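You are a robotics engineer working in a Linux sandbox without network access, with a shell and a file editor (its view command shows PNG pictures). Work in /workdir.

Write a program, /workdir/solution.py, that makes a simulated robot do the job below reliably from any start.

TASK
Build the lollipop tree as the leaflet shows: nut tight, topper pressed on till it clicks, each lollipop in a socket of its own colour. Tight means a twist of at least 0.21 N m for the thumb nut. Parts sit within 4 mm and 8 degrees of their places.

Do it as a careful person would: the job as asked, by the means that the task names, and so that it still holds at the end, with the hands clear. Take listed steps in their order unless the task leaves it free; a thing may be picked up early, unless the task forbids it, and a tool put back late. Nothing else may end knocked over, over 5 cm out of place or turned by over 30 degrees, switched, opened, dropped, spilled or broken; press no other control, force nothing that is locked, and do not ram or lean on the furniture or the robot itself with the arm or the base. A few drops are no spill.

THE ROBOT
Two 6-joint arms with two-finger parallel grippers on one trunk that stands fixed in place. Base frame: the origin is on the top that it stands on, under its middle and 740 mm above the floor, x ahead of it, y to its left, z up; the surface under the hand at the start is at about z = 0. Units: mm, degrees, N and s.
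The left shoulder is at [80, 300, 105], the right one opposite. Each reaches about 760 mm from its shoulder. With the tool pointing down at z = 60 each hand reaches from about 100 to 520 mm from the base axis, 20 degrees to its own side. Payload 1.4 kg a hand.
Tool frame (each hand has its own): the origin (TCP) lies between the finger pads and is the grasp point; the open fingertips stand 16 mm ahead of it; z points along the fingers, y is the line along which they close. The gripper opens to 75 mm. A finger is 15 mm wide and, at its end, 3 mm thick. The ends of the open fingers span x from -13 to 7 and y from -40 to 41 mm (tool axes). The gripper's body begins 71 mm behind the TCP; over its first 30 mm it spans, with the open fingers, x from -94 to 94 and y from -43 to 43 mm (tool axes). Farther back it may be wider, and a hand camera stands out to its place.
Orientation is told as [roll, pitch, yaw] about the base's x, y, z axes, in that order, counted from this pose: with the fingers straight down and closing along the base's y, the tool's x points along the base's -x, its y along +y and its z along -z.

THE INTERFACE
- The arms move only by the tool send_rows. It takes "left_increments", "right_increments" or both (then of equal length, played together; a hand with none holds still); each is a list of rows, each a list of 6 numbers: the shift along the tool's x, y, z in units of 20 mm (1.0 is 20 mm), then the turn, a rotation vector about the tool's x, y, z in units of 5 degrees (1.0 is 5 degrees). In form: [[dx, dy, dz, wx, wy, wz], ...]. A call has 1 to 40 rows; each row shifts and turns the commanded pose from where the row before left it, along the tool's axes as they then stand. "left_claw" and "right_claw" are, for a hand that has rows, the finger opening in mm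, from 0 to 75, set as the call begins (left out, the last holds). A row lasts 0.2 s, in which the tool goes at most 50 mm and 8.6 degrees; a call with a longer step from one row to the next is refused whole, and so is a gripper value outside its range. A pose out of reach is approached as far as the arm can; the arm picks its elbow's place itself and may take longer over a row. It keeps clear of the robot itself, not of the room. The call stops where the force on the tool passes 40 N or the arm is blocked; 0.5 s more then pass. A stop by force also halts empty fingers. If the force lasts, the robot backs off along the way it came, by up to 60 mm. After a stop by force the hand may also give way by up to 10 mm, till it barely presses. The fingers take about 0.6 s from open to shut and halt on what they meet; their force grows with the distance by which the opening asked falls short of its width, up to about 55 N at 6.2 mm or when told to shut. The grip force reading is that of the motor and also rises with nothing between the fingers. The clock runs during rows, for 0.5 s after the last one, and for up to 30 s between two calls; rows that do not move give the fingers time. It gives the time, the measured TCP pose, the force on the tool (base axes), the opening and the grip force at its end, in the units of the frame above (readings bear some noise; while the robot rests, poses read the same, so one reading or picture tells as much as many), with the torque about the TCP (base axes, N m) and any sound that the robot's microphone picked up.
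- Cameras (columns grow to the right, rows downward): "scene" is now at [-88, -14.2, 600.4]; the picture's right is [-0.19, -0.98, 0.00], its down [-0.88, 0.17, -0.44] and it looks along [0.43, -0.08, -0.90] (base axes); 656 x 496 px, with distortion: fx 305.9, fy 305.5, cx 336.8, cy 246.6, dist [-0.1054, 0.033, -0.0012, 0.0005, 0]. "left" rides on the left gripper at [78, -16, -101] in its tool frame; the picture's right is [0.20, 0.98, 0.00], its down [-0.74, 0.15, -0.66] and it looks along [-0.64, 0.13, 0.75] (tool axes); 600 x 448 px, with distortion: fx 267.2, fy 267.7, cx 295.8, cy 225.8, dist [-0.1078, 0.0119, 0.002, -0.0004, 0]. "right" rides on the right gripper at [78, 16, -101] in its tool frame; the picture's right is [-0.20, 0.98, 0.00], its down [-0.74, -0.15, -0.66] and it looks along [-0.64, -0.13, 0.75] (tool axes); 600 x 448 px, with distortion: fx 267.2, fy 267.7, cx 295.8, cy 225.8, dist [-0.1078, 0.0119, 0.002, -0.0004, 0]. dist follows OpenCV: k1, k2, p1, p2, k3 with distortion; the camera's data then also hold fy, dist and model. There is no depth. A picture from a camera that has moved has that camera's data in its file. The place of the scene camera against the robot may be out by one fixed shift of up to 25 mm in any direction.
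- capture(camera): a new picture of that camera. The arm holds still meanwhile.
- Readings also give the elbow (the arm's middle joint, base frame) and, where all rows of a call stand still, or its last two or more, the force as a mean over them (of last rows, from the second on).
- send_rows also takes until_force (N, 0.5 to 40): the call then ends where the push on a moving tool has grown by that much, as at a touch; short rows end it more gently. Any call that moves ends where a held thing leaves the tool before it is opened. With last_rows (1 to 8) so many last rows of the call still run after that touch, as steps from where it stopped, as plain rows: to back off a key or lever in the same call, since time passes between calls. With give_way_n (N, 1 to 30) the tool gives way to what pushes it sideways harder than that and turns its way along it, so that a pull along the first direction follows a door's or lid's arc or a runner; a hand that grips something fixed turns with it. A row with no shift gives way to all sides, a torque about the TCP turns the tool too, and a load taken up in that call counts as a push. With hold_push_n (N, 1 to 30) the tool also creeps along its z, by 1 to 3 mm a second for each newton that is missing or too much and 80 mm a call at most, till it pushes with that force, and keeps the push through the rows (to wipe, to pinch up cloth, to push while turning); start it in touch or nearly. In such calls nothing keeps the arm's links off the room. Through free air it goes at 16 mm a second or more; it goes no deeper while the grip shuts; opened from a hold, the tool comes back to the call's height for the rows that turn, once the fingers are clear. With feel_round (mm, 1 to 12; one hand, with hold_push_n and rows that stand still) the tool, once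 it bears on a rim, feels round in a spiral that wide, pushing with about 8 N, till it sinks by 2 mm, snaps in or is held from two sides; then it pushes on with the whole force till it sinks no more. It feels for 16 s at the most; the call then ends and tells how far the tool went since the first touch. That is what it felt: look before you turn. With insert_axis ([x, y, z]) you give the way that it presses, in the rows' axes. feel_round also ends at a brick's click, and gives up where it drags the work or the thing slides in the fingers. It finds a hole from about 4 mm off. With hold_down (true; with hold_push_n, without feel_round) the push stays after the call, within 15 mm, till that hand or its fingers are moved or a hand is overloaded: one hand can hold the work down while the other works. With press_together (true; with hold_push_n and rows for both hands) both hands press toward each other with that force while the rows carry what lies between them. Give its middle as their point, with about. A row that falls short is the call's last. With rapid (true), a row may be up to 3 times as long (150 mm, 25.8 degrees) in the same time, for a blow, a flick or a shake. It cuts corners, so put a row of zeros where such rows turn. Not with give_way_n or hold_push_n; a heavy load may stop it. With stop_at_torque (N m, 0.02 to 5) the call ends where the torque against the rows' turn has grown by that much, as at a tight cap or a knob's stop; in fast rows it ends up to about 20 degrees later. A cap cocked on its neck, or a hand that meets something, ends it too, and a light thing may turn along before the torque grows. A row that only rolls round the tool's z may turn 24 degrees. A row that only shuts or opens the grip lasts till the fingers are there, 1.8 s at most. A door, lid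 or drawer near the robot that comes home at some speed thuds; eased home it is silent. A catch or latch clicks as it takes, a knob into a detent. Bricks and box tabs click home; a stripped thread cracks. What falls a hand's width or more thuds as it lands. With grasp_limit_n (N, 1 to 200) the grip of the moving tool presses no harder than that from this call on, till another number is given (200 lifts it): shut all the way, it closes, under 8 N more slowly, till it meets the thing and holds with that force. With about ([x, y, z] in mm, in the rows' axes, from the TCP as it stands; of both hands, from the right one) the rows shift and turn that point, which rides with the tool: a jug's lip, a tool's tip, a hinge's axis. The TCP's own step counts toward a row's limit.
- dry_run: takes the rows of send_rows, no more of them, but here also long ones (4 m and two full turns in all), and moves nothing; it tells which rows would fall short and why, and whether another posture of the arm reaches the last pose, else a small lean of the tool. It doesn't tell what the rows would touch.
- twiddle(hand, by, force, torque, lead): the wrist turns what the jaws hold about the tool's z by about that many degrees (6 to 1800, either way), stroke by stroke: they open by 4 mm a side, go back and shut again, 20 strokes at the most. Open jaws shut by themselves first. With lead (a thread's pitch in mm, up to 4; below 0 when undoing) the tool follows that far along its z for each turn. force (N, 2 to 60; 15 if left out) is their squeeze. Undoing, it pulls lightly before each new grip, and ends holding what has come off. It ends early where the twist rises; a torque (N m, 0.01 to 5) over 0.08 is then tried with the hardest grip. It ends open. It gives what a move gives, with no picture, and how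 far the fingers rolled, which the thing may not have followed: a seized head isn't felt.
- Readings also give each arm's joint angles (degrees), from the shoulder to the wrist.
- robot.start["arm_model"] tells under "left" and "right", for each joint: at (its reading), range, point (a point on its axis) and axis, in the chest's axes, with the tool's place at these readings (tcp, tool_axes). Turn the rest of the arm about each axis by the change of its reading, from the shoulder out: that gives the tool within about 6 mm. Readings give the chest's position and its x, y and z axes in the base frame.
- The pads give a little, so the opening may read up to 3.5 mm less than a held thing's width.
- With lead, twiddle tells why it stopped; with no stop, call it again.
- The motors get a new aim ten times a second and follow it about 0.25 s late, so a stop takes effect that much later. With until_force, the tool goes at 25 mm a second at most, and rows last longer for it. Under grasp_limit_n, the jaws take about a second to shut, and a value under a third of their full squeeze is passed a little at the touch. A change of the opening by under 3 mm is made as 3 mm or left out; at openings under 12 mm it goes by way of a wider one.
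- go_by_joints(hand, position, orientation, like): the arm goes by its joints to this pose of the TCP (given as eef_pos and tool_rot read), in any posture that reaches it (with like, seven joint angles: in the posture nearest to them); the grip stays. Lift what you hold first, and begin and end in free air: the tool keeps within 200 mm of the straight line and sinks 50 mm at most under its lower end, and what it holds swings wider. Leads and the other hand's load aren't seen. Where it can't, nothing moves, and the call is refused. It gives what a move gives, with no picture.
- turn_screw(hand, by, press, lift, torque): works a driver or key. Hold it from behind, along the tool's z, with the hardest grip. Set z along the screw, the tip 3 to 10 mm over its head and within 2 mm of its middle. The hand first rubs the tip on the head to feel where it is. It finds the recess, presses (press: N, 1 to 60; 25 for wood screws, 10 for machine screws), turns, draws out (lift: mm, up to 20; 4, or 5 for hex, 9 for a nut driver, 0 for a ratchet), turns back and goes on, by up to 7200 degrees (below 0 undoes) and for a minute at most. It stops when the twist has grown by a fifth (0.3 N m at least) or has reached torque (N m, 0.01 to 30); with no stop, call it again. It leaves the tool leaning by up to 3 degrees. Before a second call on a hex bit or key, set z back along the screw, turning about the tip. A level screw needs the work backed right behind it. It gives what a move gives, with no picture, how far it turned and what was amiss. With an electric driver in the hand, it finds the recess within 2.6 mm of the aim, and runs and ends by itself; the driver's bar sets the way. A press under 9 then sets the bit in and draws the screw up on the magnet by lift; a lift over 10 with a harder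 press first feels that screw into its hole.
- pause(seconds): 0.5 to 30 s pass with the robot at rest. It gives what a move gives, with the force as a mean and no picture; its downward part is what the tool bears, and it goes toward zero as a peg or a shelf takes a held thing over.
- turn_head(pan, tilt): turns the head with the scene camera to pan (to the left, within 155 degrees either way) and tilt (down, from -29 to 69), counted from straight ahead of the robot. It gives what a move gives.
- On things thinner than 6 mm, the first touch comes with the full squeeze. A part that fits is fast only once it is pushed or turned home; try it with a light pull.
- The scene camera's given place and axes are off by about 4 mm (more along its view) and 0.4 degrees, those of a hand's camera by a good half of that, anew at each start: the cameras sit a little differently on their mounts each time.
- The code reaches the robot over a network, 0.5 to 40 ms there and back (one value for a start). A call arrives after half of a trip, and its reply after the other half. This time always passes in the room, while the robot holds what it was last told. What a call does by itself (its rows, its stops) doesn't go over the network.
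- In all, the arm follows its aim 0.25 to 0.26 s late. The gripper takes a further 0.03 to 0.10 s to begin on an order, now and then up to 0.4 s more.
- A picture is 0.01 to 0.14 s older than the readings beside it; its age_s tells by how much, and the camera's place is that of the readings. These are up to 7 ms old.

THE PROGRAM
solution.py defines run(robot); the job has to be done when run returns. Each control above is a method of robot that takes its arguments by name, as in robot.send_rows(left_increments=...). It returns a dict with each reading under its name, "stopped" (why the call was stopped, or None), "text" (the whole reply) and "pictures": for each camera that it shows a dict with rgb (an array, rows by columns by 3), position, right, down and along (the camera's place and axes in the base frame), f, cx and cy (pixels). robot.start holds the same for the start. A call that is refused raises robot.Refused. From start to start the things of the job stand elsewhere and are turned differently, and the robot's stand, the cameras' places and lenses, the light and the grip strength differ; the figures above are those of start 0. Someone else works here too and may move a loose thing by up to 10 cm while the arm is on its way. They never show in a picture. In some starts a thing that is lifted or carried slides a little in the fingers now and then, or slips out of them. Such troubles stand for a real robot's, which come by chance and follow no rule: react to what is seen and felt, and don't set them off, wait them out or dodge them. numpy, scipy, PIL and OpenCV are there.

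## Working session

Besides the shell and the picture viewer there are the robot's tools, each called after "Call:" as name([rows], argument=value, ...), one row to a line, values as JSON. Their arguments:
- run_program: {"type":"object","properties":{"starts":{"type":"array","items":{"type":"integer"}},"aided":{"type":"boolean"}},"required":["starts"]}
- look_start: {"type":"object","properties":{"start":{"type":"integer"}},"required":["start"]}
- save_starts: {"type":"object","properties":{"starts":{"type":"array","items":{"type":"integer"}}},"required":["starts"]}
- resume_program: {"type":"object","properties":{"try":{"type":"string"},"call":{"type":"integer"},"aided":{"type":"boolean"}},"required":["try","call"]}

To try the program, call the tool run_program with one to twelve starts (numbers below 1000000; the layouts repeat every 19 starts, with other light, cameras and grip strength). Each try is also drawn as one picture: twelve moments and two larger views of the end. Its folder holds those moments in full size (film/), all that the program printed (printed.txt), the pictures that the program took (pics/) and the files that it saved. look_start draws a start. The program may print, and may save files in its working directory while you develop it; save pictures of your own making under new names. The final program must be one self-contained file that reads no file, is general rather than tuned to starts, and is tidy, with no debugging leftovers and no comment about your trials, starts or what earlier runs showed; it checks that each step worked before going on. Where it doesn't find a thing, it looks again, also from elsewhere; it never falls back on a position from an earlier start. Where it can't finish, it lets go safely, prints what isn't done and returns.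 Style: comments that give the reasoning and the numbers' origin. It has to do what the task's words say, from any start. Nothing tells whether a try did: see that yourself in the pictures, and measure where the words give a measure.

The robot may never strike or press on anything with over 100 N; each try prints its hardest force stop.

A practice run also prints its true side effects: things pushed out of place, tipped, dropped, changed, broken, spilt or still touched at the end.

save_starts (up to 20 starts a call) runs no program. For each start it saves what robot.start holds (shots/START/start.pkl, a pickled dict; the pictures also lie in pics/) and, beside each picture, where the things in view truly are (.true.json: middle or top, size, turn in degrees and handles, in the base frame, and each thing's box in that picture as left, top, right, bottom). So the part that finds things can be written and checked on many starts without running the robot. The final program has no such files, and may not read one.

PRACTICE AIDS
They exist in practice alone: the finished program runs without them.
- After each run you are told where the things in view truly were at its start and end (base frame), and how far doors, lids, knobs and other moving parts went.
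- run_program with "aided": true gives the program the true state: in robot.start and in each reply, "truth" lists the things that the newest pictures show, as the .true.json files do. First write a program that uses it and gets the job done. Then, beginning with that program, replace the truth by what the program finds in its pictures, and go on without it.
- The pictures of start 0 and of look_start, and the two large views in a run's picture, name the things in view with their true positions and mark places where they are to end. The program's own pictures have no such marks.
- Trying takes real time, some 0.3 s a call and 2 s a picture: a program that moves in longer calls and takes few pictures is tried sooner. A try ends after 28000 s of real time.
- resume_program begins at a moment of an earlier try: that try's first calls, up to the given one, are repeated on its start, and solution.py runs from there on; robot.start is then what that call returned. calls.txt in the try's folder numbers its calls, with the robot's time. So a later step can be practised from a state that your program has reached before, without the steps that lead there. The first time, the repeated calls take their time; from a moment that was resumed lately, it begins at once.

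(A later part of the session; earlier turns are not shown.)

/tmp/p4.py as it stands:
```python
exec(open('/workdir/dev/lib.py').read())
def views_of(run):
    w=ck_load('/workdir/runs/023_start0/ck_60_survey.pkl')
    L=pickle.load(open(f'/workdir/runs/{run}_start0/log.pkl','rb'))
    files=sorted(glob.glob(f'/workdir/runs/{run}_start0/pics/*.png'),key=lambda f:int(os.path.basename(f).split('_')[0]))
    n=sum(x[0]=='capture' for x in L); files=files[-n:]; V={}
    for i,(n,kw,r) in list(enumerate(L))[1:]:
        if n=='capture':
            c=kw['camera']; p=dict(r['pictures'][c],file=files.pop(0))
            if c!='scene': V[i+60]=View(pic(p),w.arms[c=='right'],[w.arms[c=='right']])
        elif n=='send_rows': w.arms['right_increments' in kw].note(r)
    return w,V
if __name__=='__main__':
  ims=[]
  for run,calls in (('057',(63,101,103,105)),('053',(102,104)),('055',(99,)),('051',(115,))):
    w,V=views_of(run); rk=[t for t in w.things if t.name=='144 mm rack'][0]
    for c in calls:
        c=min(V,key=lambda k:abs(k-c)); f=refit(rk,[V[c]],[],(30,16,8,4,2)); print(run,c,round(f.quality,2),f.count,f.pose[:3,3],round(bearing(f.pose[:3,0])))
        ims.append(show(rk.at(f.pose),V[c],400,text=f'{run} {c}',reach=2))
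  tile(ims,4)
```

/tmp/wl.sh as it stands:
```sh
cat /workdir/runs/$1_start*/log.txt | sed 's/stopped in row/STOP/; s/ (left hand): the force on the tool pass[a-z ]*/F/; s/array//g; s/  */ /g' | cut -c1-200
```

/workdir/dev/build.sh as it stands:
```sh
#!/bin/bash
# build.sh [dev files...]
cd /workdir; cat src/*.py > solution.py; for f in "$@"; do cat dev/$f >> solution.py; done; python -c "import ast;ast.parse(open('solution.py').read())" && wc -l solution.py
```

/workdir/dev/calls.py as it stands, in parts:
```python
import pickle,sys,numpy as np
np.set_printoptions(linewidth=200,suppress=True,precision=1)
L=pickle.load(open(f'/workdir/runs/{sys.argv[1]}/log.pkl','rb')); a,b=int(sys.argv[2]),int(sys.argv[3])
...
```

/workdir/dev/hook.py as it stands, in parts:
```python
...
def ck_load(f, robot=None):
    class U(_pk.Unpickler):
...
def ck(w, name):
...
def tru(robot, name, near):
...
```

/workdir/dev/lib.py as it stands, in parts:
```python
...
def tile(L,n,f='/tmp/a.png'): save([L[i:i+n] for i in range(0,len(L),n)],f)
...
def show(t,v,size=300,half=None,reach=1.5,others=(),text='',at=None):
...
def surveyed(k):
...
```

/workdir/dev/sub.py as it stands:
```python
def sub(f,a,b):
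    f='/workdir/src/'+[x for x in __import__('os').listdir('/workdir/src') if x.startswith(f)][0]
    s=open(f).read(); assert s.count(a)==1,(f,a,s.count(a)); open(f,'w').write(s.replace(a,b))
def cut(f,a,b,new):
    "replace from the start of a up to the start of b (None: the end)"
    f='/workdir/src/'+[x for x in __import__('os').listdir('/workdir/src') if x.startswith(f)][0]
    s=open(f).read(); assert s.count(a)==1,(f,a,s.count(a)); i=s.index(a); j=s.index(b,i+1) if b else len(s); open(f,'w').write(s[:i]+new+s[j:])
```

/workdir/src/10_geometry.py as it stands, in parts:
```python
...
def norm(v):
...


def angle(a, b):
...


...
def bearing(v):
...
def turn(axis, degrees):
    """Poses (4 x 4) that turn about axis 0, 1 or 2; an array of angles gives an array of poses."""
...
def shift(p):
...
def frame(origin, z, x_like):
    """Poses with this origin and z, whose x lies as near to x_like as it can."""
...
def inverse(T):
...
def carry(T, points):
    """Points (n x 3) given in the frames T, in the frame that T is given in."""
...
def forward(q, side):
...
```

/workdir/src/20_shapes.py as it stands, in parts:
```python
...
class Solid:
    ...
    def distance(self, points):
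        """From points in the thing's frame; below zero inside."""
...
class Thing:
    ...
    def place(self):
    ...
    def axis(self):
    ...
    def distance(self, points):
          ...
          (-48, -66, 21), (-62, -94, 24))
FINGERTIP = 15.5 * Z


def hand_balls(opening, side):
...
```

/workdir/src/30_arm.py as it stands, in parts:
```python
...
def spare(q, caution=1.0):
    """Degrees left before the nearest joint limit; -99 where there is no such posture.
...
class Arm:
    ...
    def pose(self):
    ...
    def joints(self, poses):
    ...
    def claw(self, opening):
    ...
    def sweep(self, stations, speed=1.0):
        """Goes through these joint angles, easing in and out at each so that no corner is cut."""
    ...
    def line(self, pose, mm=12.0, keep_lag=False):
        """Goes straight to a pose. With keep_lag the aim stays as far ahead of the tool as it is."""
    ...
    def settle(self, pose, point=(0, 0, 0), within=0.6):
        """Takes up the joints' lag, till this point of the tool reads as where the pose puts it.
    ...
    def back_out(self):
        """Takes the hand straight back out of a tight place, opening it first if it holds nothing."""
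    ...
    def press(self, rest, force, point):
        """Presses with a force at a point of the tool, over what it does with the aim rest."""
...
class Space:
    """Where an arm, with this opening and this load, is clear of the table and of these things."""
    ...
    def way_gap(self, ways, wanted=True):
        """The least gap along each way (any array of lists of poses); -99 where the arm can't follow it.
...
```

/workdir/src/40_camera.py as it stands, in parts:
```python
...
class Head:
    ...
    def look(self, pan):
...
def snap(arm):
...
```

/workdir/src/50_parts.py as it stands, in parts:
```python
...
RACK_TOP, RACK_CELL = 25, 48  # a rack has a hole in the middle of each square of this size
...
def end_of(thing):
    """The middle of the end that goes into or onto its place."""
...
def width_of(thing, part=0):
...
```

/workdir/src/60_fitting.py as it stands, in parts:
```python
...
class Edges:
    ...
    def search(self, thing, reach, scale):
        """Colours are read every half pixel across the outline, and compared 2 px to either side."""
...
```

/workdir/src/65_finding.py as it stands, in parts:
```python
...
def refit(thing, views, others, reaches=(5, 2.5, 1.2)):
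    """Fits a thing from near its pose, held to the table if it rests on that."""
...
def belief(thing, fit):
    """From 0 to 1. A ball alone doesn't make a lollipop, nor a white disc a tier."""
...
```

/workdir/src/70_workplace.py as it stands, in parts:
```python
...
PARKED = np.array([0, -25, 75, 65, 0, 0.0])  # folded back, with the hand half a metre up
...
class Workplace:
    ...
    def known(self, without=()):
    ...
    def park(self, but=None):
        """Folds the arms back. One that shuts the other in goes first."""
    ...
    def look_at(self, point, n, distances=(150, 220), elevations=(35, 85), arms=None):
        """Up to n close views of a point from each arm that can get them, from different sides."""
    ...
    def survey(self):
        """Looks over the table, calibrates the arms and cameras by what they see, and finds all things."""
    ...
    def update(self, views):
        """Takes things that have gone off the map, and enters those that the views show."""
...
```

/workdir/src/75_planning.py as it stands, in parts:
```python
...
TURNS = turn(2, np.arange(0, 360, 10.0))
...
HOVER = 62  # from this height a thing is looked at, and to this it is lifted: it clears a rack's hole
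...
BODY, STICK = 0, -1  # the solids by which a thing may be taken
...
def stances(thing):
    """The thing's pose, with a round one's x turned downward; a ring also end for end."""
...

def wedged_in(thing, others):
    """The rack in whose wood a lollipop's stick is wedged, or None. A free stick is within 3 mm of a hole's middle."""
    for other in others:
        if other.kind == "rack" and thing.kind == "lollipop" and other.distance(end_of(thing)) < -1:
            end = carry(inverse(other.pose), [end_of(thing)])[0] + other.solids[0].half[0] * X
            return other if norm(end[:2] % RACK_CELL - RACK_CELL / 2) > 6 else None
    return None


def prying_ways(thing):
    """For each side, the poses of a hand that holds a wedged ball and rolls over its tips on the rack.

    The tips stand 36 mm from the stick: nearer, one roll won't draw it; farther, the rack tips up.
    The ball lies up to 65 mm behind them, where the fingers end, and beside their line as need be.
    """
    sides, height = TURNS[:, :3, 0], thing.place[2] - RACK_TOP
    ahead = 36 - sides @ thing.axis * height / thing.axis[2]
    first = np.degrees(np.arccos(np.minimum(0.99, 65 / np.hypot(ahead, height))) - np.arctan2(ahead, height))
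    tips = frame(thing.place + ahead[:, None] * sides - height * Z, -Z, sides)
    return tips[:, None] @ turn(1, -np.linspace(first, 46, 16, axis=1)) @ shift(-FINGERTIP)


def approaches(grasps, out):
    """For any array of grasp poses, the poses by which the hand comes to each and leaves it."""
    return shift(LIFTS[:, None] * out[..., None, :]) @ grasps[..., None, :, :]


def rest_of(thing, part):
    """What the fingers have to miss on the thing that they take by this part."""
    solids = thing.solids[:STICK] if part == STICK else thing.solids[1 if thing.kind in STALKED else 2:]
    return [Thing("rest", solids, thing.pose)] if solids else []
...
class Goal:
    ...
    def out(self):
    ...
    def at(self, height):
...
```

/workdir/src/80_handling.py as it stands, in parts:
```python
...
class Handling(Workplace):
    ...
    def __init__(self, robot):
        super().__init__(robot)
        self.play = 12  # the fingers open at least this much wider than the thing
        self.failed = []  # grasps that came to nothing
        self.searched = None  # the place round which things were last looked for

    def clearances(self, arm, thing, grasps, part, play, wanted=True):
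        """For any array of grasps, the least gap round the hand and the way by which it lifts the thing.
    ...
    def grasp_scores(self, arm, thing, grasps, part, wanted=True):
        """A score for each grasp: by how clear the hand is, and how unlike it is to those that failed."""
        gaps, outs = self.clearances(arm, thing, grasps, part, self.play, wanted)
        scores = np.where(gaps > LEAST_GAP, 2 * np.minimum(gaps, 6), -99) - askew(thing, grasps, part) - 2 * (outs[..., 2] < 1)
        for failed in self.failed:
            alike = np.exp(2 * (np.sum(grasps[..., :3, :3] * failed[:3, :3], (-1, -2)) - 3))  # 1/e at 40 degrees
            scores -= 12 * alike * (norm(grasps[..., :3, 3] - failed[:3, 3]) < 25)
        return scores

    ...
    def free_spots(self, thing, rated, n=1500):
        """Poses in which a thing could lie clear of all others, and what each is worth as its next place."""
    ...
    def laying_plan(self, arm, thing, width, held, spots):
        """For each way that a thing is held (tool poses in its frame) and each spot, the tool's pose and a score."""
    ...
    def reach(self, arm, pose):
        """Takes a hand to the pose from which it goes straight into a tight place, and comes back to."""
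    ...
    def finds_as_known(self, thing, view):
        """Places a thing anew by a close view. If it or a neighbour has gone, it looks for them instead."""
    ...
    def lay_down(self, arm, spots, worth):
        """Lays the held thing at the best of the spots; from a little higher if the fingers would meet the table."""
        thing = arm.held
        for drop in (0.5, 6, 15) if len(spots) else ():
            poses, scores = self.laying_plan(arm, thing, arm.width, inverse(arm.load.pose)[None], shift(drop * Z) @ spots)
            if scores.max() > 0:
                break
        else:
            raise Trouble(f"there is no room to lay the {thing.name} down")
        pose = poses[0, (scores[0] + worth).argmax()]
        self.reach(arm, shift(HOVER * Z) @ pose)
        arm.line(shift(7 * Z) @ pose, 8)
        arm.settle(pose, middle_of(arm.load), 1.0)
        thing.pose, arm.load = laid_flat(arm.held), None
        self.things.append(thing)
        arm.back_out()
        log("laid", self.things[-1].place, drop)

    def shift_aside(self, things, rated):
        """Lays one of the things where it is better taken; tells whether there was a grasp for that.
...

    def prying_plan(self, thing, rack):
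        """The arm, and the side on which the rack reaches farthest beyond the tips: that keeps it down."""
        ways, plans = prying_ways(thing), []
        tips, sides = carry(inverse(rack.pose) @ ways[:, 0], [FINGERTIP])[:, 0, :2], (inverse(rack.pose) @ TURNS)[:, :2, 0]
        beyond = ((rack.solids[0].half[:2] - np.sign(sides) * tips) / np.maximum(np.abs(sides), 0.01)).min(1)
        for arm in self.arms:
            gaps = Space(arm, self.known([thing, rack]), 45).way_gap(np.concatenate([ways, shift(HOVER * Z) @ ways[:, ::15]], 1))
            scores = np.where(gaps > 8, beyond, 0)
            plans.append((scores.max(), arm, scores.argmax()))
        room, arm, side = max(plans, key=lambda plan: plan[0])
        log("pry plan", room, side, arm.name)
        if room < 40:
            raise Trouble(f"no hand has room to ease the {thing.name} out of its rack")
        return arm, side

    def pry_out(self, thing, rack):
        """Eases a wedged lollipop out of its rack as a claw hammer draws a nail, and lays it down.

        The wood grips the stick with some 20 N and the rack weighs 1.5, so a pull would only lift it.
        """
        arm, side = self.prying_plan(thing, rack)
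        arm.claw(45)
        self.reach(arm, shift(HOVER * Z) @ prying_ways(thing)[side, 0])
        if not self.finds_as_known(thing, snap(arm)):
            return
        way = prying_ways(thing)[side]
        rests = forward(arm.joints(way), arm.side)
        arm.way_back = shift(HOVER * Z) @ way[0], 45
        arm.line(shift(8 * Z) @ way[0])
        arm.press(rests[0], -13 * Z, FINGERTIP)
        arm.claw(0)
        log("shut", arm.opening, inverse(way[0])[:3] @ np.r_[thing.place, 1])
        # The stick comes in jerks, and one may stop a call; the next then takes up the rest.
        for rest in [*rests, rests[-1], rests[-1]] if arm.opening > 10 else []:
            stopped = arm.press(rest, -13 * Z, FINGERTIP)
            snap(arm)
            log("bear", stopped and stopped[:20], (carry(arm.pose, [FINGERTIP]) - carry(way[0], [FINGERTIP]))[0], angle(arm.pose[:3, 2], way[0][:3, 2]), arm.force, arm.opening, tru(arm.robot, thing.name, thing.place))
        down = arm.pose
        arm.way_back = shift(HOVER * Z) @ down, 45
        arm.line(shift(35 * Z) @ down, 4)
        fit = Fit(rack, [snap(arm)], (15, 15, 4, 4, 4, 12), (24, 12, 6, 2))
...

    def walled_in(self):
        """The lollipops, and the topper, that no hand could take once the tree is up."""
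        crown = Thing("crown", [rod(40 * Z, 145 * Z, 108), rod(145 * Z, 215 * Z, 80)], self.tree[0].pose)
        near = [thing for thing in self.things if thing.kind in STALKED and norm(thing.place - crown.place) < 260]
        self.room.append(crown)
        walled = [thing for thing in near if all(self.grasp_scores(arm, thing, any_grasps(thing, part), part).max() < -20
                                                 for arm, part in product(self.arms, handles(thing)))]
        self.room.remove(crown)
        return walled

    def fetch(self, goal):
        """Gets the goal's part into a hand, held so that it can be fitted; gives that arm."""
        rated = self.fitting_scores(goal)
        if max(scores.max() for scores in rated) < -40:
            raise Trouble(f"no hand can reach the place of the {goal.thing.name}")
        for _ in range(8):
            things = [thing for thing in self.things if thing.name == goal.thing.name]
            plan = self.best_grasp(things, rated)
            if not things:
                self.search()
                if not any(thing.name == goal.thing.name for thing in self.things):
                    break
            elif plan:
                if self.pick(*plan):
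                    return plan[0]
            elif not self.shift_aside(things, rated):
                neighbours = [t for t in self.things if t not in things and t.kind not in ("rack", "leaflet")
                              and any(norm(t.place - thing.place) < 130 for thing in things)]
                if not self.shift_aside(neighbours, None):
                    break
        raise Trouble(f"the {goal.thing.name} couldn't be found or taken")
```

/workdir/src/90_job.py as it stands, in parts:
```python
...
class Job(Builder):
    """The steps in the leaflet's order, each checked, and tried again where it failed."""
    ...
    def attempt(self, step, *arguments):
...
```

View /tmp/a.png

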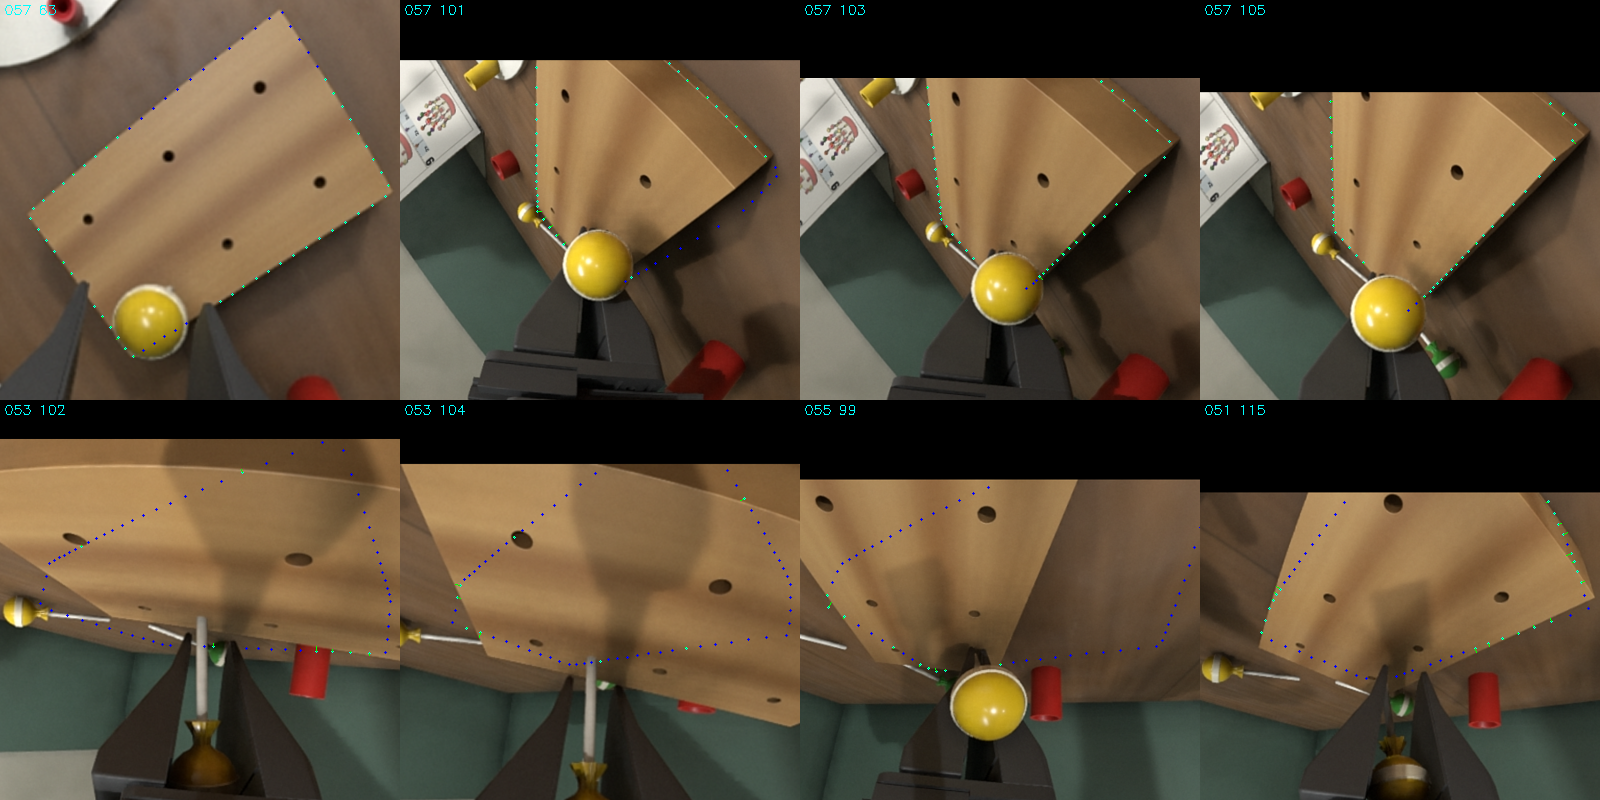

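```bash
cd /workdir; cat > /tmp/ed.py <<'E'
exec(open('/workdir/dev/sub.py').read())
sub('20','''FINGERTIP = 15.5 * Z
''','''FINGERTIP = 15.5 * Z
TIP_CORNERS = FINGERTIP + [-5 * X, 6.5 * X]
''')
cut('75','def wedged_in','def approaches', '''def wedged_in(thing, others):
    """The rack in whose wood a lollipop's stick is wedged, or None. A free stick is within 3 mm of a hole's middle."""
    for other in others if thing.kind == "lollipop" and thing.axis[2] < -0.5 else ():
        if other.kind == "rack" and other.distance(end_of(thing)) < -1:
            entry = thing.place + thing.axis * (RACK_TOP - thing.place[2]) / thing.axis[2]
            from_end = carry(inverse(other.pose), [entry])[0] + other.solids[0].half[0] * X
            return other if norm(from_end[:2] % RACK_CELL - RACK_CELL / 2) > 7.5 else None
    return None


def prying_ways(thing, rack):
    """For each grasp on a wedged stick, the poses of a hand that rolls over its tips on the rack.

    The ball lies just beside the fingers' edge, like a nail's head on the claw. The stick tips only
    along the grain, so the roll goes that way, toward the rack's middle. At 72 degrees its end is out.
    """
    def to_rack(poses):
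        return RACK_TOP - carry(poses, TIP_CORNERS)[..., 2].min(-1, keepdims=True)

    held = shift(20 * X) @ turn(1, [-28, -31, -34, -37])
    grasps = (stances(thing)[0] @ TURNS @ inverse(held)[:, None]).reshape(-1, 4, 4)
    grasps = grasps @ shift(to_rack(grasps) / np.minimum(grasps[:, 2, 2:3], -0.3) * Z)
    along = rack.pose[:3, 0] * np.sign((rack.place - thing.place) @ rack.pose[:3, 0])
    hinges = frame(carry(grasps, TIP_CORNERS)[:, 0], Z, along)
    rolls = turn(1, np.linspace(0, 72 + np.degrees(np.arcsin(thing.axis @ along)), 15))
    ways = hinges[:, None] @ rolls @ (inverse(hinges) @ grasps)[:, None]
    return shift(to_rack(ways) * Z) @ ways


''')
cut('80','    def prying_plan','    def walled_in','''    def prying_plan(self, thing, rack):
        """The arm and the way with the tips nearest to the rack's middle, where they hold it down best; or None."""
        ways, plans = prying_ways(thing, rack), []
        tips = carry(inverse(rack.pose) @ ways[:, 0], TIP_CORNERS)[:, 0, :2]
        on_rack = (np.abs(tips) < rack.solids[0].half[:2] - 8).all(1)
        for arm in self.arms:
            space = Space(arm, self.known([thing, rack]), 40)
            gaps = space.way_gap(np.concatenate([ways, shift(HOVER * Z) @ ways[:, [4, -1]]], 1), on_rack)
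            plans += [(norm(tips[k]) - min(gaps[k], 12) / 2, arm, k) for k in np.flatnonzero(gaps > 4)]
        return min(plans, key=lambda plan: plan[0])[1:] if plans else None

    def pry_out(self, thing):
        """Eases a wedged lollipop out, as a claw hammer draws a nail, and lays it down; tells whether it tried.

        The wood grips the stick with some 40 N and the rack weighs 1.5, so a pull would only lift the rack.
        """
        rack = wedged_in(thing, self.things)
        plan = rack and self.pries_left and self.prying_plan(thing, rack)
        log("pry plan", plan and (plan[0].name, plan[1]))
        if not plan:
            return False
        (arm, k), self.pries_left = plan, self.pries_left - 1
        arm.claw(40)
        self.reach(arm, shift(HOVER * Z) @ prying_ways(thing, rack)[k, 4])
        if not self.finds_as_known(thing, snap(arm)):
            return True
        way = prying_ways(thing, rack)[k]
        rests = forward(arm.joints(way), arm.side)
        self.things.remove(thing)
        arm.line(shift(10 * Z) @ way[0])
        arm.settle(shift(3 * Z) @ way[0], FINGERTIP)
        arm.press(rests[0], -12 * Z, FINGERTIP)
        arm.claw(0)
        log("shut", arm.opening)
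        if 1 < arm.opening < 7:
            arm.way_back = shift(HOVER * Z) @ way[-1], 14
            # The stick comes in jerks, and one may stop a call; the next then takes up the rest.
            for rest in [*rests[1:], rests[-1]]:
                stopped = arm.press(rest, -12 * Z, FINGERTIP)
                log("bear", stopped and stopped[:20], (carry(arm.pose, [FINGERTIP]) - carry(way[0], [FINGERTIP]))[0], angle(arm.pose[:3, 2], way[0][:3, 2]), arm.force, arm.opening)
            arm.line(shift(45 * Z) @ way[-1], 5)
            fit = refit(rack, [snap(arm)], [], (30, 16, 8, 4, 2))
            log("rack", fit.quality, fit.pose[:3, 3] - rack.place, bearing(fit.pose[:3, 0]), arm.opening, tru(arm.robot, thing.name, thing.place))
            if fit.quality > 0.5 and arm.opening > 1:  # the rack has stayed on the table
                rack.pose, arm.load, arm.width = fit.pose, thing.at(inverse(way[0]) @ thing.pose), width_of(thing, STICK)
            else:
                arm.line(way[-1], 5)
        arm.back_out()
        if arm.load:
            self.lay_down(arm, *self.free_spots(arm.held, None))
        else:
            self.search(rack.place)
        return True

''')
sub('80','''        self.searched = None  # the place round which things were last looked for
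''','''        self.searched = None  # the place round which things were last looked for
        self.pries_left = 4
''')
sub('80','''        gaps, outs = self.clearances(arm, thing, grasps, part, self.play, wanted)
''','''        gaps, outs = self.clearances(arm, thing, grasps, part, self.play, wanted & (wedged_in(thing, self.things) is None))
''')
sub('80','''            elif not self.shift_aside(things, rated):
''','''            elif not (any(map(self.pry_out, things)) or self.shift_aside(things, rated)):
''')
E
python /tmp/ed.py; grep -n "def shift" -A8 src/10_geometry.py; grep -n "def turn" -A10 src/10_geometry.py; cat > /tmp/p2.py <<'E'
exec(open('/workdir/dev/lib.py').read())
def log(*a): print(*a)
w=ck_load('/workdir/runs/023_start0/ck_60_survey.pkl'); w.play=12; w.failed=[]
for a in w.arms: a.width=0
thing=[t for t in w.things if wedged_in(t,w.things)][0]; rk=wedged_in(thing,w.things)
for n in range(2):
  arm,k=w.prying_plan(thing,rk); way=prying_ways(thing,rk)[k]
  print(k,round(bearing(way[0,:3,0])%360),round(angle(way[0,:3,2],-Z)),inverse(way[0])[:3]@np.r_[thing.place,1], way[-1,:3,2], spare(arm.joints(way)))
  load=thing.at(inverse(way[0])@thing.pose); held=load.at(way[-1]@load.pose); print(held.place,end_of(held))
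  w2=copy=None
  spots,worth=w.free_spots(thing,None)
  for drop in (0.5,6,15):
    poses,scores=w.laying_plan(arm,thing,3.8,inverse(load.pose)[None],shift(drop*Z)@spots); print(drop,len(spots),(scores>0).sum(),poses[0,(scores[0]+worth).argmax()][:3,2:].T)
  w.things=[t for t in w.things if t.kind in('rack','leaflet') or t is thing]
for k in (13,15):
  w,_=surveyed(k)
  for t in w.things:
    if t.kind=='lollipop' and t.axis[2]<-.5:
      o=min((o for o in w.things if o.kind=='rack'),key=lambda o:norm(o.place-t.place)); entry = t.place + t.axis * (RACK_TOP - t.place[2]) / t.axis[2]
      print(k,wedged_in(t,w.things),carry(inverse(o.pose),[entry]),t.axis)
E
python /tmp/p2.py
```

```text
52:def shift(p):
53-    p = np.asarray(p, float)
54-    T = np.broadcast_to(np.eye(4), p.shape[:-1] + (4, 4)).copy()
55-    T[..., :3, 3] = p
56-    return T
57-
58-
59-def frame(origin, z, x_like):
60-    """Poses with this origin and z, whose x lies as near to x_like as it can."""
40:def turn(axis, degrees):
41-    """Poses (4 x 4) that turn about axis 0, 1 or 2; an array of angles gives an array of poses."""
42-    a = np.radians(np.asarray(degrees, float))
43-    i, j = (axis + 1) % 3, (axis + 2) % 3
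44-    T = np.zeros(a.shape + (4, 4))
45-    T[..., axis, axis] = T[..., 3, 3] = 1
46-    T[..., i, i] = T[..., j, j] = np.cos(a)
47-    T[..., j, i] = np.sin(a)
48-    T[..., i, j] = -T[..., j, i]
49-    return T
50-
120 240 38 [ 20.     0.   -39.15] [ 0.69 -0.44 -0.57] [ 4.64  9.42 14.23 19.07 23.94 28.86 33.82 38.86 39.91 35.58 31.27 27.06 22.91 18.77 14.64]
[281.88 323.66  53.02] [355.14 329.1   29.28]
0.5 183 0 [[ -0.74  -0.58  -0.33]
 [123.72 118.83   4.67]]
6 183 0 [[ -0.74  -0.58  -0.33]
 [123.72 118.83  10.17]]
15 183 8 [[ -0.24  -0.89  -0.39]
 [147.02  66.86  18.37]]
120 240 38 [ 20.     0.   -39.15] [ 0.69 -0.44 -0.57] [ 4.64  9.42 14.23 19.07 23.94 28.86 33.82 38.86 39.91 35.58 31.27 27.06 22.91 18.77 14.64]
[281.88 323.66  53.02] [355.14 329.1   29.28]
0.5 250 0 [[  0.    -0.95  -0.33]
 [153.33  81.13   4.67]]
6 250 0 [[  0.    -0.95  -0.33]
 [153.33  81.13  10.17]]
15 250 28 [[ -0.72  -0.58  -0.39]
 [131.8   74.62  18.37]]
13 None [[ -1.33 -24.05  25.47]] [-0.03  0.02 -1.  ]
15 None [[-1.22 22.28 24.96]] [-0.05 -0.12 -0.99]
```

```bash
cd /workdir; python - <<'E'
exec(open('/workdir/dev/sub.py').read())
sub('80','for drop in (0.5, 6, 15) if','for drop in (0.5, 6, 15, 22) if')
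E
cat > dev/e13.py <<'E'
def experiment(robot, w):
    if w is None:
        w = Job(robot)
        for arm in w.arms: arm.sweep([arm.q - [0, 25, 0, 0, 0, 0], np.r_[arm.q[0], PARKED[1:]]])
        w.survey(); ck(w, 'survey')
    w.play = 12; w.searched = None; w.failed = []; w.pries_left = 4
    for a in w.arms: a.width = 0; a.aim = a.read
    for t in w.things:
        r = wedged_in(t, w.things)
        if r: log('rack', r.place, bearing(r.pose[:3, 0]), carry(inverse(r.pose), [t.place]))
    while w.attempt(lambda: any(map(w.pry_out, list(w.things)))): pass
    w.park(); w.update(w.look_at(np.array([310, 300, 0.]), 2, (240, 330), (50, 85), w.arms[:1])); w.park(); w.head.look(30)
    log('end', [(t.name, t.place, round(bearing(t.pose[:3, 0]))) for t in w.things if t.name in ('144 mm rack', 'yellow lollipop')])
E
dev/build.sh hook.py e13.py
```

```text
2831 solution.py
```

Call:
resume_program(try="023_start0", call=60, aided=true)

```text
start 0: the program ran to its end; ended at 181 s after 40 calls; force stops 2, the hardest at 40 N; side effects: none; picture: runs/058_start0/film.png
truly, at the start (base frame, mm): short sleeve middle [485.0, 202.0, 11.0], turned -13.0 degrees; long sleeve middle [312.0, 422.0, 23.0], turned -7.0 degrees; large tier middle [325.0, 115.0, 15.0], turned -89.0 degrees; small tier middle [324.0, -253.0, 15.0], turned 13.0 degrees; red lollipop middle [141.0, -32.0, 9.0], turned 76.0 degrees; yellow lollipop middle [273.0, -493.0, 9.0], turned 78.0 degrees; red lollipop middle [259.0, -555.0, 9.0], turned 91.0 degrees; yellow lollipop middle [348.0, 326.0, 51.0], turned 108.0 degrees; red lollipop middle [180.0, -387.0, 9.0], turned 151.0 degrees; yellow lollipop middle [453.0, -32.0, 9.0], turned -5.0 degrees; red lollipop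 middle [167.0, 216.0, 9.0], turned -56.0 degrees; yellow lollipop middle [495.0, 290.0, 9.0], turned 19.0 degrees; green lollipop middle [130.0, -134.0, 9.0], turned -158.0 degrees; purple lollipop middle [82.0, 62.0, 9.0], turned 15.0 degrees; orange lollipop middle [112.0, -498.0, 9.0], turned -120.0 degrees; green lollipop middle [424.0, 395.0, 9.0], turned -146.0 degrees
truly, at the end (base frame, mm): short sleeve middle [485.0, 202.0, 11.0], turned -13.0 degrees; long sleeve middle [312.0, 422.0, 23.0], turned -7.0 degrees; large tier middle [325.0, 115.0, 15.0], turned -89.0 degrees; small tier middle [324.0, -253.0, 15.0], turned 13.0 degrees; red lollipop middle [141.0, -32.0, 9.0], turned 76.0 degrees; yellow lollipop middle [206.0, 56.0, 8.0], turned 29.0 degrees; red lollipop middle [180.0, -387.0, 9.0], turned 151.0 degrees; yellow lollipop middle [453.0, -32.0, 9.0], turned -5.0 degrees; red lollipop middle [167.0, 216.0, 9.0], turned -56.0 degrees; yellow lollipop middle [495.0, 290.0, 9.0], turned 19.0 degrees; green lollipop middle [130.0, -134.0, 9.0], turned -158.0 degrees; purple lollipop middle [82.0, 62.0, 9.0], turned 15.0 degrees; green lollipop middle [424.0, 395.0, 9.0], turned -146.0 degrees; purple lollipop middle [447.0, -320.0, 9.0], turned -159.0 degrees; thumb nut middle [453.0, -225.0, 7.0], turned 119.0 degrees; pink topper middle [536.0, -370.0, 18.0], turned -89.0 degrees
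```

```bash
cd /workdir; bash /tmp/wl.sh 058; tail -1 runs/058*/log.txt
```

```text
60 rack [310.4 299.5 0.2] 5.49 [[35.3 26.7 83.1]]
60 pry plan None
60 pry plan None
60 pry plan None
60 pry plan None
60 pry plan None
60 pry plan None
60 pry plan None
60 pry plan None
60 pry plan None
60 pry plan None
60 pry plan None
60 pry plan None
60 pry plan None
60 pry plan None
60 pry plan None
60 pry plan None
60 pry plan None
60 pry plan None
60 pry plan None
60 pry plan None
60 pry plan ('left', np.int64(120))
63 seen yellow lollipop 0.45 [ 0.2 0.3 -1.1]
67 shut 3.0
68 bear None [-4. 1.9 -1.1] 2.96 [ 1.1 4.4 12.6] 3.0
69 bear None [-3.8 3. -0.9] 7.44 [ 1.6 1.7 15.4] 3.0
70 bear None [-3.4 2.2 -0.5] 11.51 [-0.3 -1.1 9.7] 3.0
71 bear STOP 2 (le [-4.3 -1.3 3.7] 12.38 [ 1.4 -0.1 0.2] 3.0
72 bear STOP 5 (le [-9.5 1.6 2.2] 14.27 [-0.6 -0.2 -2.1] 3.0
73 bear None [-13.3 -4.9 4.3] 22.54 [-2.9 -0.1 15.9] 2.7
74 bear None [ 8.2 5.6 -0.9] 32.03 [ 0.8 0.9 12.6] 2.1
75 bear None [ 0.3 -0. -1.5] 34.19 [ 1.3 -4.6 12.2] 2.1
76 bear None [-3.5 -2.9 -1.7] 37.28 [-0.9 0.3 17.7] 1.8
77 bear None [-5.4 -5.9 -2. ] 41.05 [-6. 10.3 20.4] 1.8
78 bear None [ -7.7 -10.4 -1.9] 44.57 [ 0.1 1.6 11.6] 1.8
79 bear None [ -8.3 -10.8 -2. ] 48.99 [-2.6 -0.6 13.6] 1.8
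80 bear None [ -8.1 -10.9 -1.5] 53.47 [-2. -0.7 14.5] 1.8
81 bear None [ -8.2 -11.7 -1.1] 57.59 [-5. 0.4 16. ] 1.8
82 bear None [ -8.2 -11.7 -1.1] 57.7 [-3. 0.1 14.2] 1.8
84 rack 0.77 [20.2 -6.4 -0.3] 21.28 1.8 (([333., 330., 83.]), 111.0, 80)
92 laid [170.9 99.2 13.1] 15
92 pry plan None
92 pry plan None
92 pry plan None
92 pry plan None
92 pry plan None
92 pry plan None
92 pry plan None
92 pry plan None
92 pry plan None
92 pry plan None
92 pry plan None
92 pry plan None
92 pry plan None
92 pry plan None
92 pry plan None
92 pry plan None
92 pry plan None
92 pry plan None
92 pry plan None
92 pry plan None
92 pry plan None
92 pry plan None
92 pry plan None
100 end [('144 mm rack', ([330.6, 293. , -0.1]), 21), ('yellow lollipop', ([501. , 264.2, 13.1]), -70), ('yellow lollipop', ([447.8, -60.1, 13.2]), -94), ('yellow lollipop', ([ 305.6, -498.5, 13.1]), 
100 end [('144 mm rack', array([330.6, 293. ,  -0.1]), 21), ('yellow lollipop', array([501. , 264.2,  13.1]), -70), ('yellow lollipop', array([447.8, -60.1,  13.2]), -94), ('yellow lollipop', array([ 305.6, -498.5,   13.1]), -12), ('yellow lollipop', array([170.9,  99.2,  13.1]), 128)]
```

```bash
cd /workdir; python dev/calls.py 058_start0 24 34 200 2>&1 | tail -12; python - <<'E'
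import cv2,glob,numpy as np
fs=sorted(glob.glob('runs/058_start0/film/*.png')); print(fs)
ims=[cv2.resize(cv2.imread(f)[170:390,100:380],None,fx=1.8,fy=1.8,interpolation=cv2.INTER_CUBIC) for f in fs[4:10]]
cv2.imwrite('/tmp/a.png',np.vstack([np.hstack(ims[:3]),np.hstack(ims[3:])]))
E
```

```text
24 capture {'camera': 'left'}
25 l 4 {} 150.5 [332.8 326.2 100.7] [-1.5 -1.1 -1.7] 1.8 None left joints allow a turn about the tool's z of: [150.0, -100.0] stops so far: 2, the hardest at 40 N
26 l 24 {} 155.9 [196.3  64.4  79.1] [-0.7 -0.9 -1.5] 1.8 None left joints allow a turn about the tool's z of: [130.0, -120.0] stops so far: 2, the hardest at 40 N
27 l 8 {} 158.0 [193.6  63.8  24.4] [0.8 0.5 1.4] 1.8 None left joints allow a turn about the tool's z of: [130.0, -110.0] stops so far: 2, the hardest at 40 N
28 l 2 {} 158.9 [194.2  61.9  21.3] [-1.   0.4  0.1] 1.8 None left joints allow a turn about the tool's z of: [130.0, -110.0] stops so far: 2, the hardest at 40 N
29 l 2 {} 159.9 [194.4  61.4  21.7] [-0.7  0.3 -0.7] 1.8 None left joints allow a turn about the tool's z of: [130.0, -110.0] stops so far: 2, the hardest at 40 N
30 l 2 {} 160.8 [194.9  61.8  21.2] [-0.3  0.1 -0.5] 1.8 None left joints allow a turn about the tool's z of: [130.0, -110.0] stops so far: 2, the hardest at 40 N
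31 l 2 {'left_claw': 13.8} 161.9 [196.   61.3  21.9] [ 0.1 -0.9  0.5] 13.8 None left joints allow a turn about the tool's z of: [130.0, -110.0] stops so far: 2, the hardest at 40 N
32 l 7 {} 163.8 [195.8  62.   84.8] [ 0.3  0.1 -1.2] 13.8 None left joints allow a turn about the tool's z of: [130.0, -110.0] stops so far: 2, the hardest at 40 N
33 l 16 {} 167.6 [317.  302.4 407.2] [-0.5 -1.4 -1.4] 13.8 None left joints allow a turn about the tool's z of: [120.0, -120.0] stops so far: 2, the hardest at 40 N
['runs/058_start0/film/00_103s.png', 'runs/058_start0/film/01_110s.png', 'runs/058_start0/film/02_116s.png', 'runs/058_start0/film/03_123s.png', 'runs/058_start0/film/04_129s.png', 'runs/058_start0/film/05_136s.png', 'runs/058_start0/film/06_144s.png', 'runs/058_start0/film/07_156s.png', 'runs/058_start0/film/08_168s.png', 'runs/058_start0/film/09_180s.png', 'runs/058_start0/film/10_181s.png', 'runs/058_start0/film/11_181s.png']
```

View /tmp/a.png

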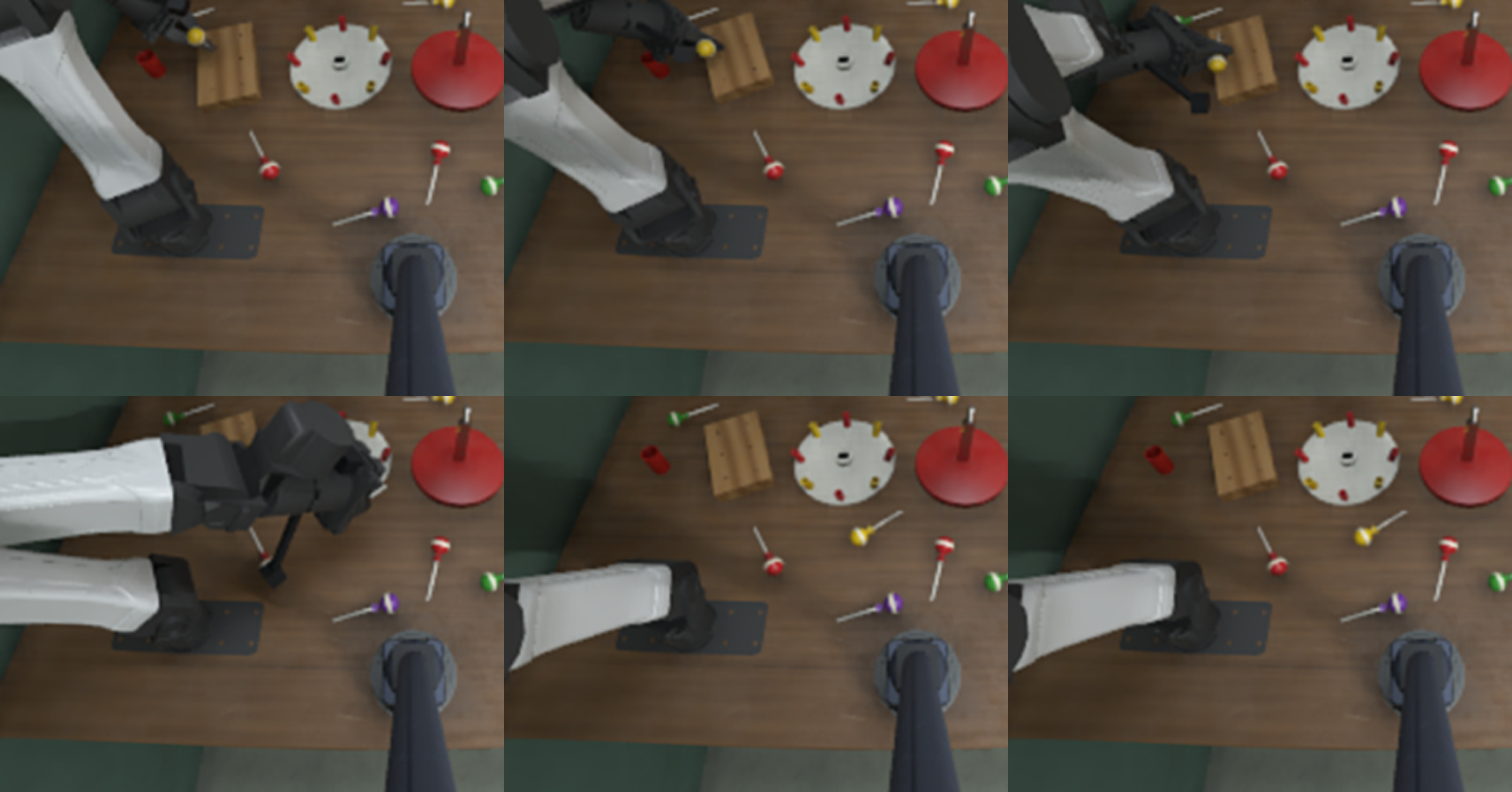

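```bash
cd /workdir; cat > /tmp/p5.py <<'E'
__name__='x'
exec(open('/tmp/p4.py').read())
ims=[]
for run in ('055','056','057','058'):
    w,V=views_of(run); t=[t for t in w.things if wedged_in(t,w.things)][0]; v=V[63]
    f=refit(t,[v],w.known([t]),(6,3,1.2)); print(run,belief(t,f),f.count,f.share,v.eye-t.place)
    ims.append(show(t.at(f.pose),v,380,others=w.known([t])))
tile(ims,4)
E
python /tmp/p5.py
```

```text
055 0.2711630722733202 [51  0  4] [0.71 0.   0.25] [ -9.84 -50.04 155.6 ]
056 0.7700316343818077 [52  5 12] [0.71 1.   0.67] [-58.78 -37.9  144.64]
057 0.408248290463863 [51  0  6] [1.   0.   0.33] [-45.44 -26.83 154.52]
058 0.28867513459481287 [52  0  4] [0.98 0.   0.25] [-41.36 -20.54 144.39]
```

View /tmp/a.png

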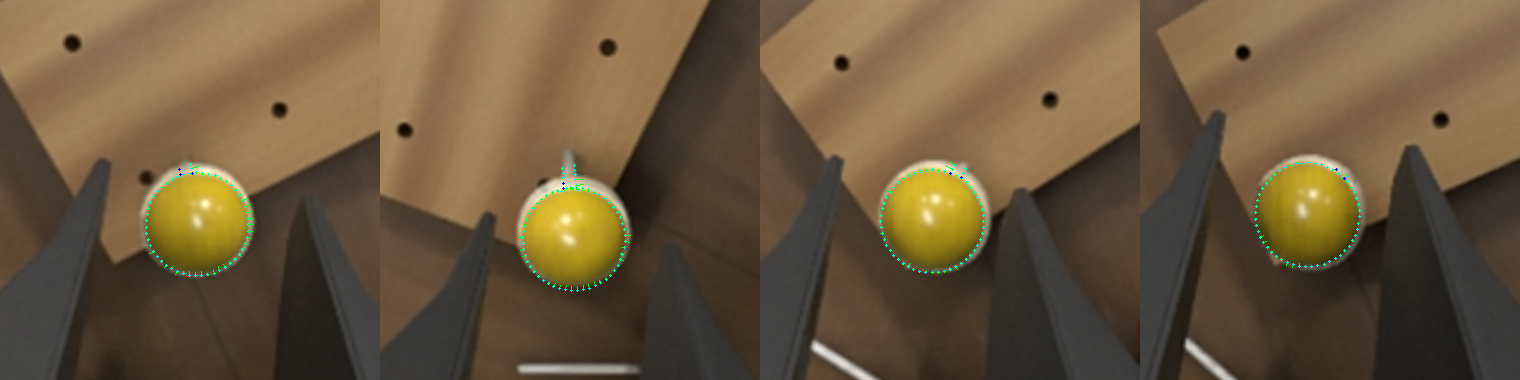

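```bash
cd /workdir; python - <<'E'
exec(open('/workdir/dev/sub.py').read())
sub('80','''shift(HOVER * Z) @ ways[:, [4, -1]]], 1), on_rack)''','''OVER_BALL @ ways[:, 3:]], 1), on_rack)''')
sub('80','''        self.reach(arm, shift(HOVER * Z) @ prying_ways(thing, rack)[k, 4])
''','''        self.reach(arm, OVER_BALL @ prying_ways(thing, rack)[k, 10])  # from there the ball doesn't hide the stick
''')
sub('80','''        self.things.remove(thing)
        arm.line(shift(10 * Z) @ way[0])
''','''        self.things.remove(thing)
        arm.way_back = OVER_BALL @ way[3], 40
        arm.line(OVER_BALL @ way[3])
        arm.line(shift(10 * Z) @ way[0])
''')
sub('80','''        log("pry plan", plan and (plan[0].name, plan[1]))
        if not plan:
            return False
''','''        if not plan:
            return False
        log("pry plan", plan and (plan[0].name, plan[1]))
''')
sub('75','''def prying_ways(thing, rack):''','''OVER_BALL = shift(80 * Z)  # from a rack's top to above the lollipop that stands in it


def prying_ways(thing, rack):''')
E
rm dev/resume.txt; dev/build.sh hook.py e13.py
```

```text
2836 solution.py
```

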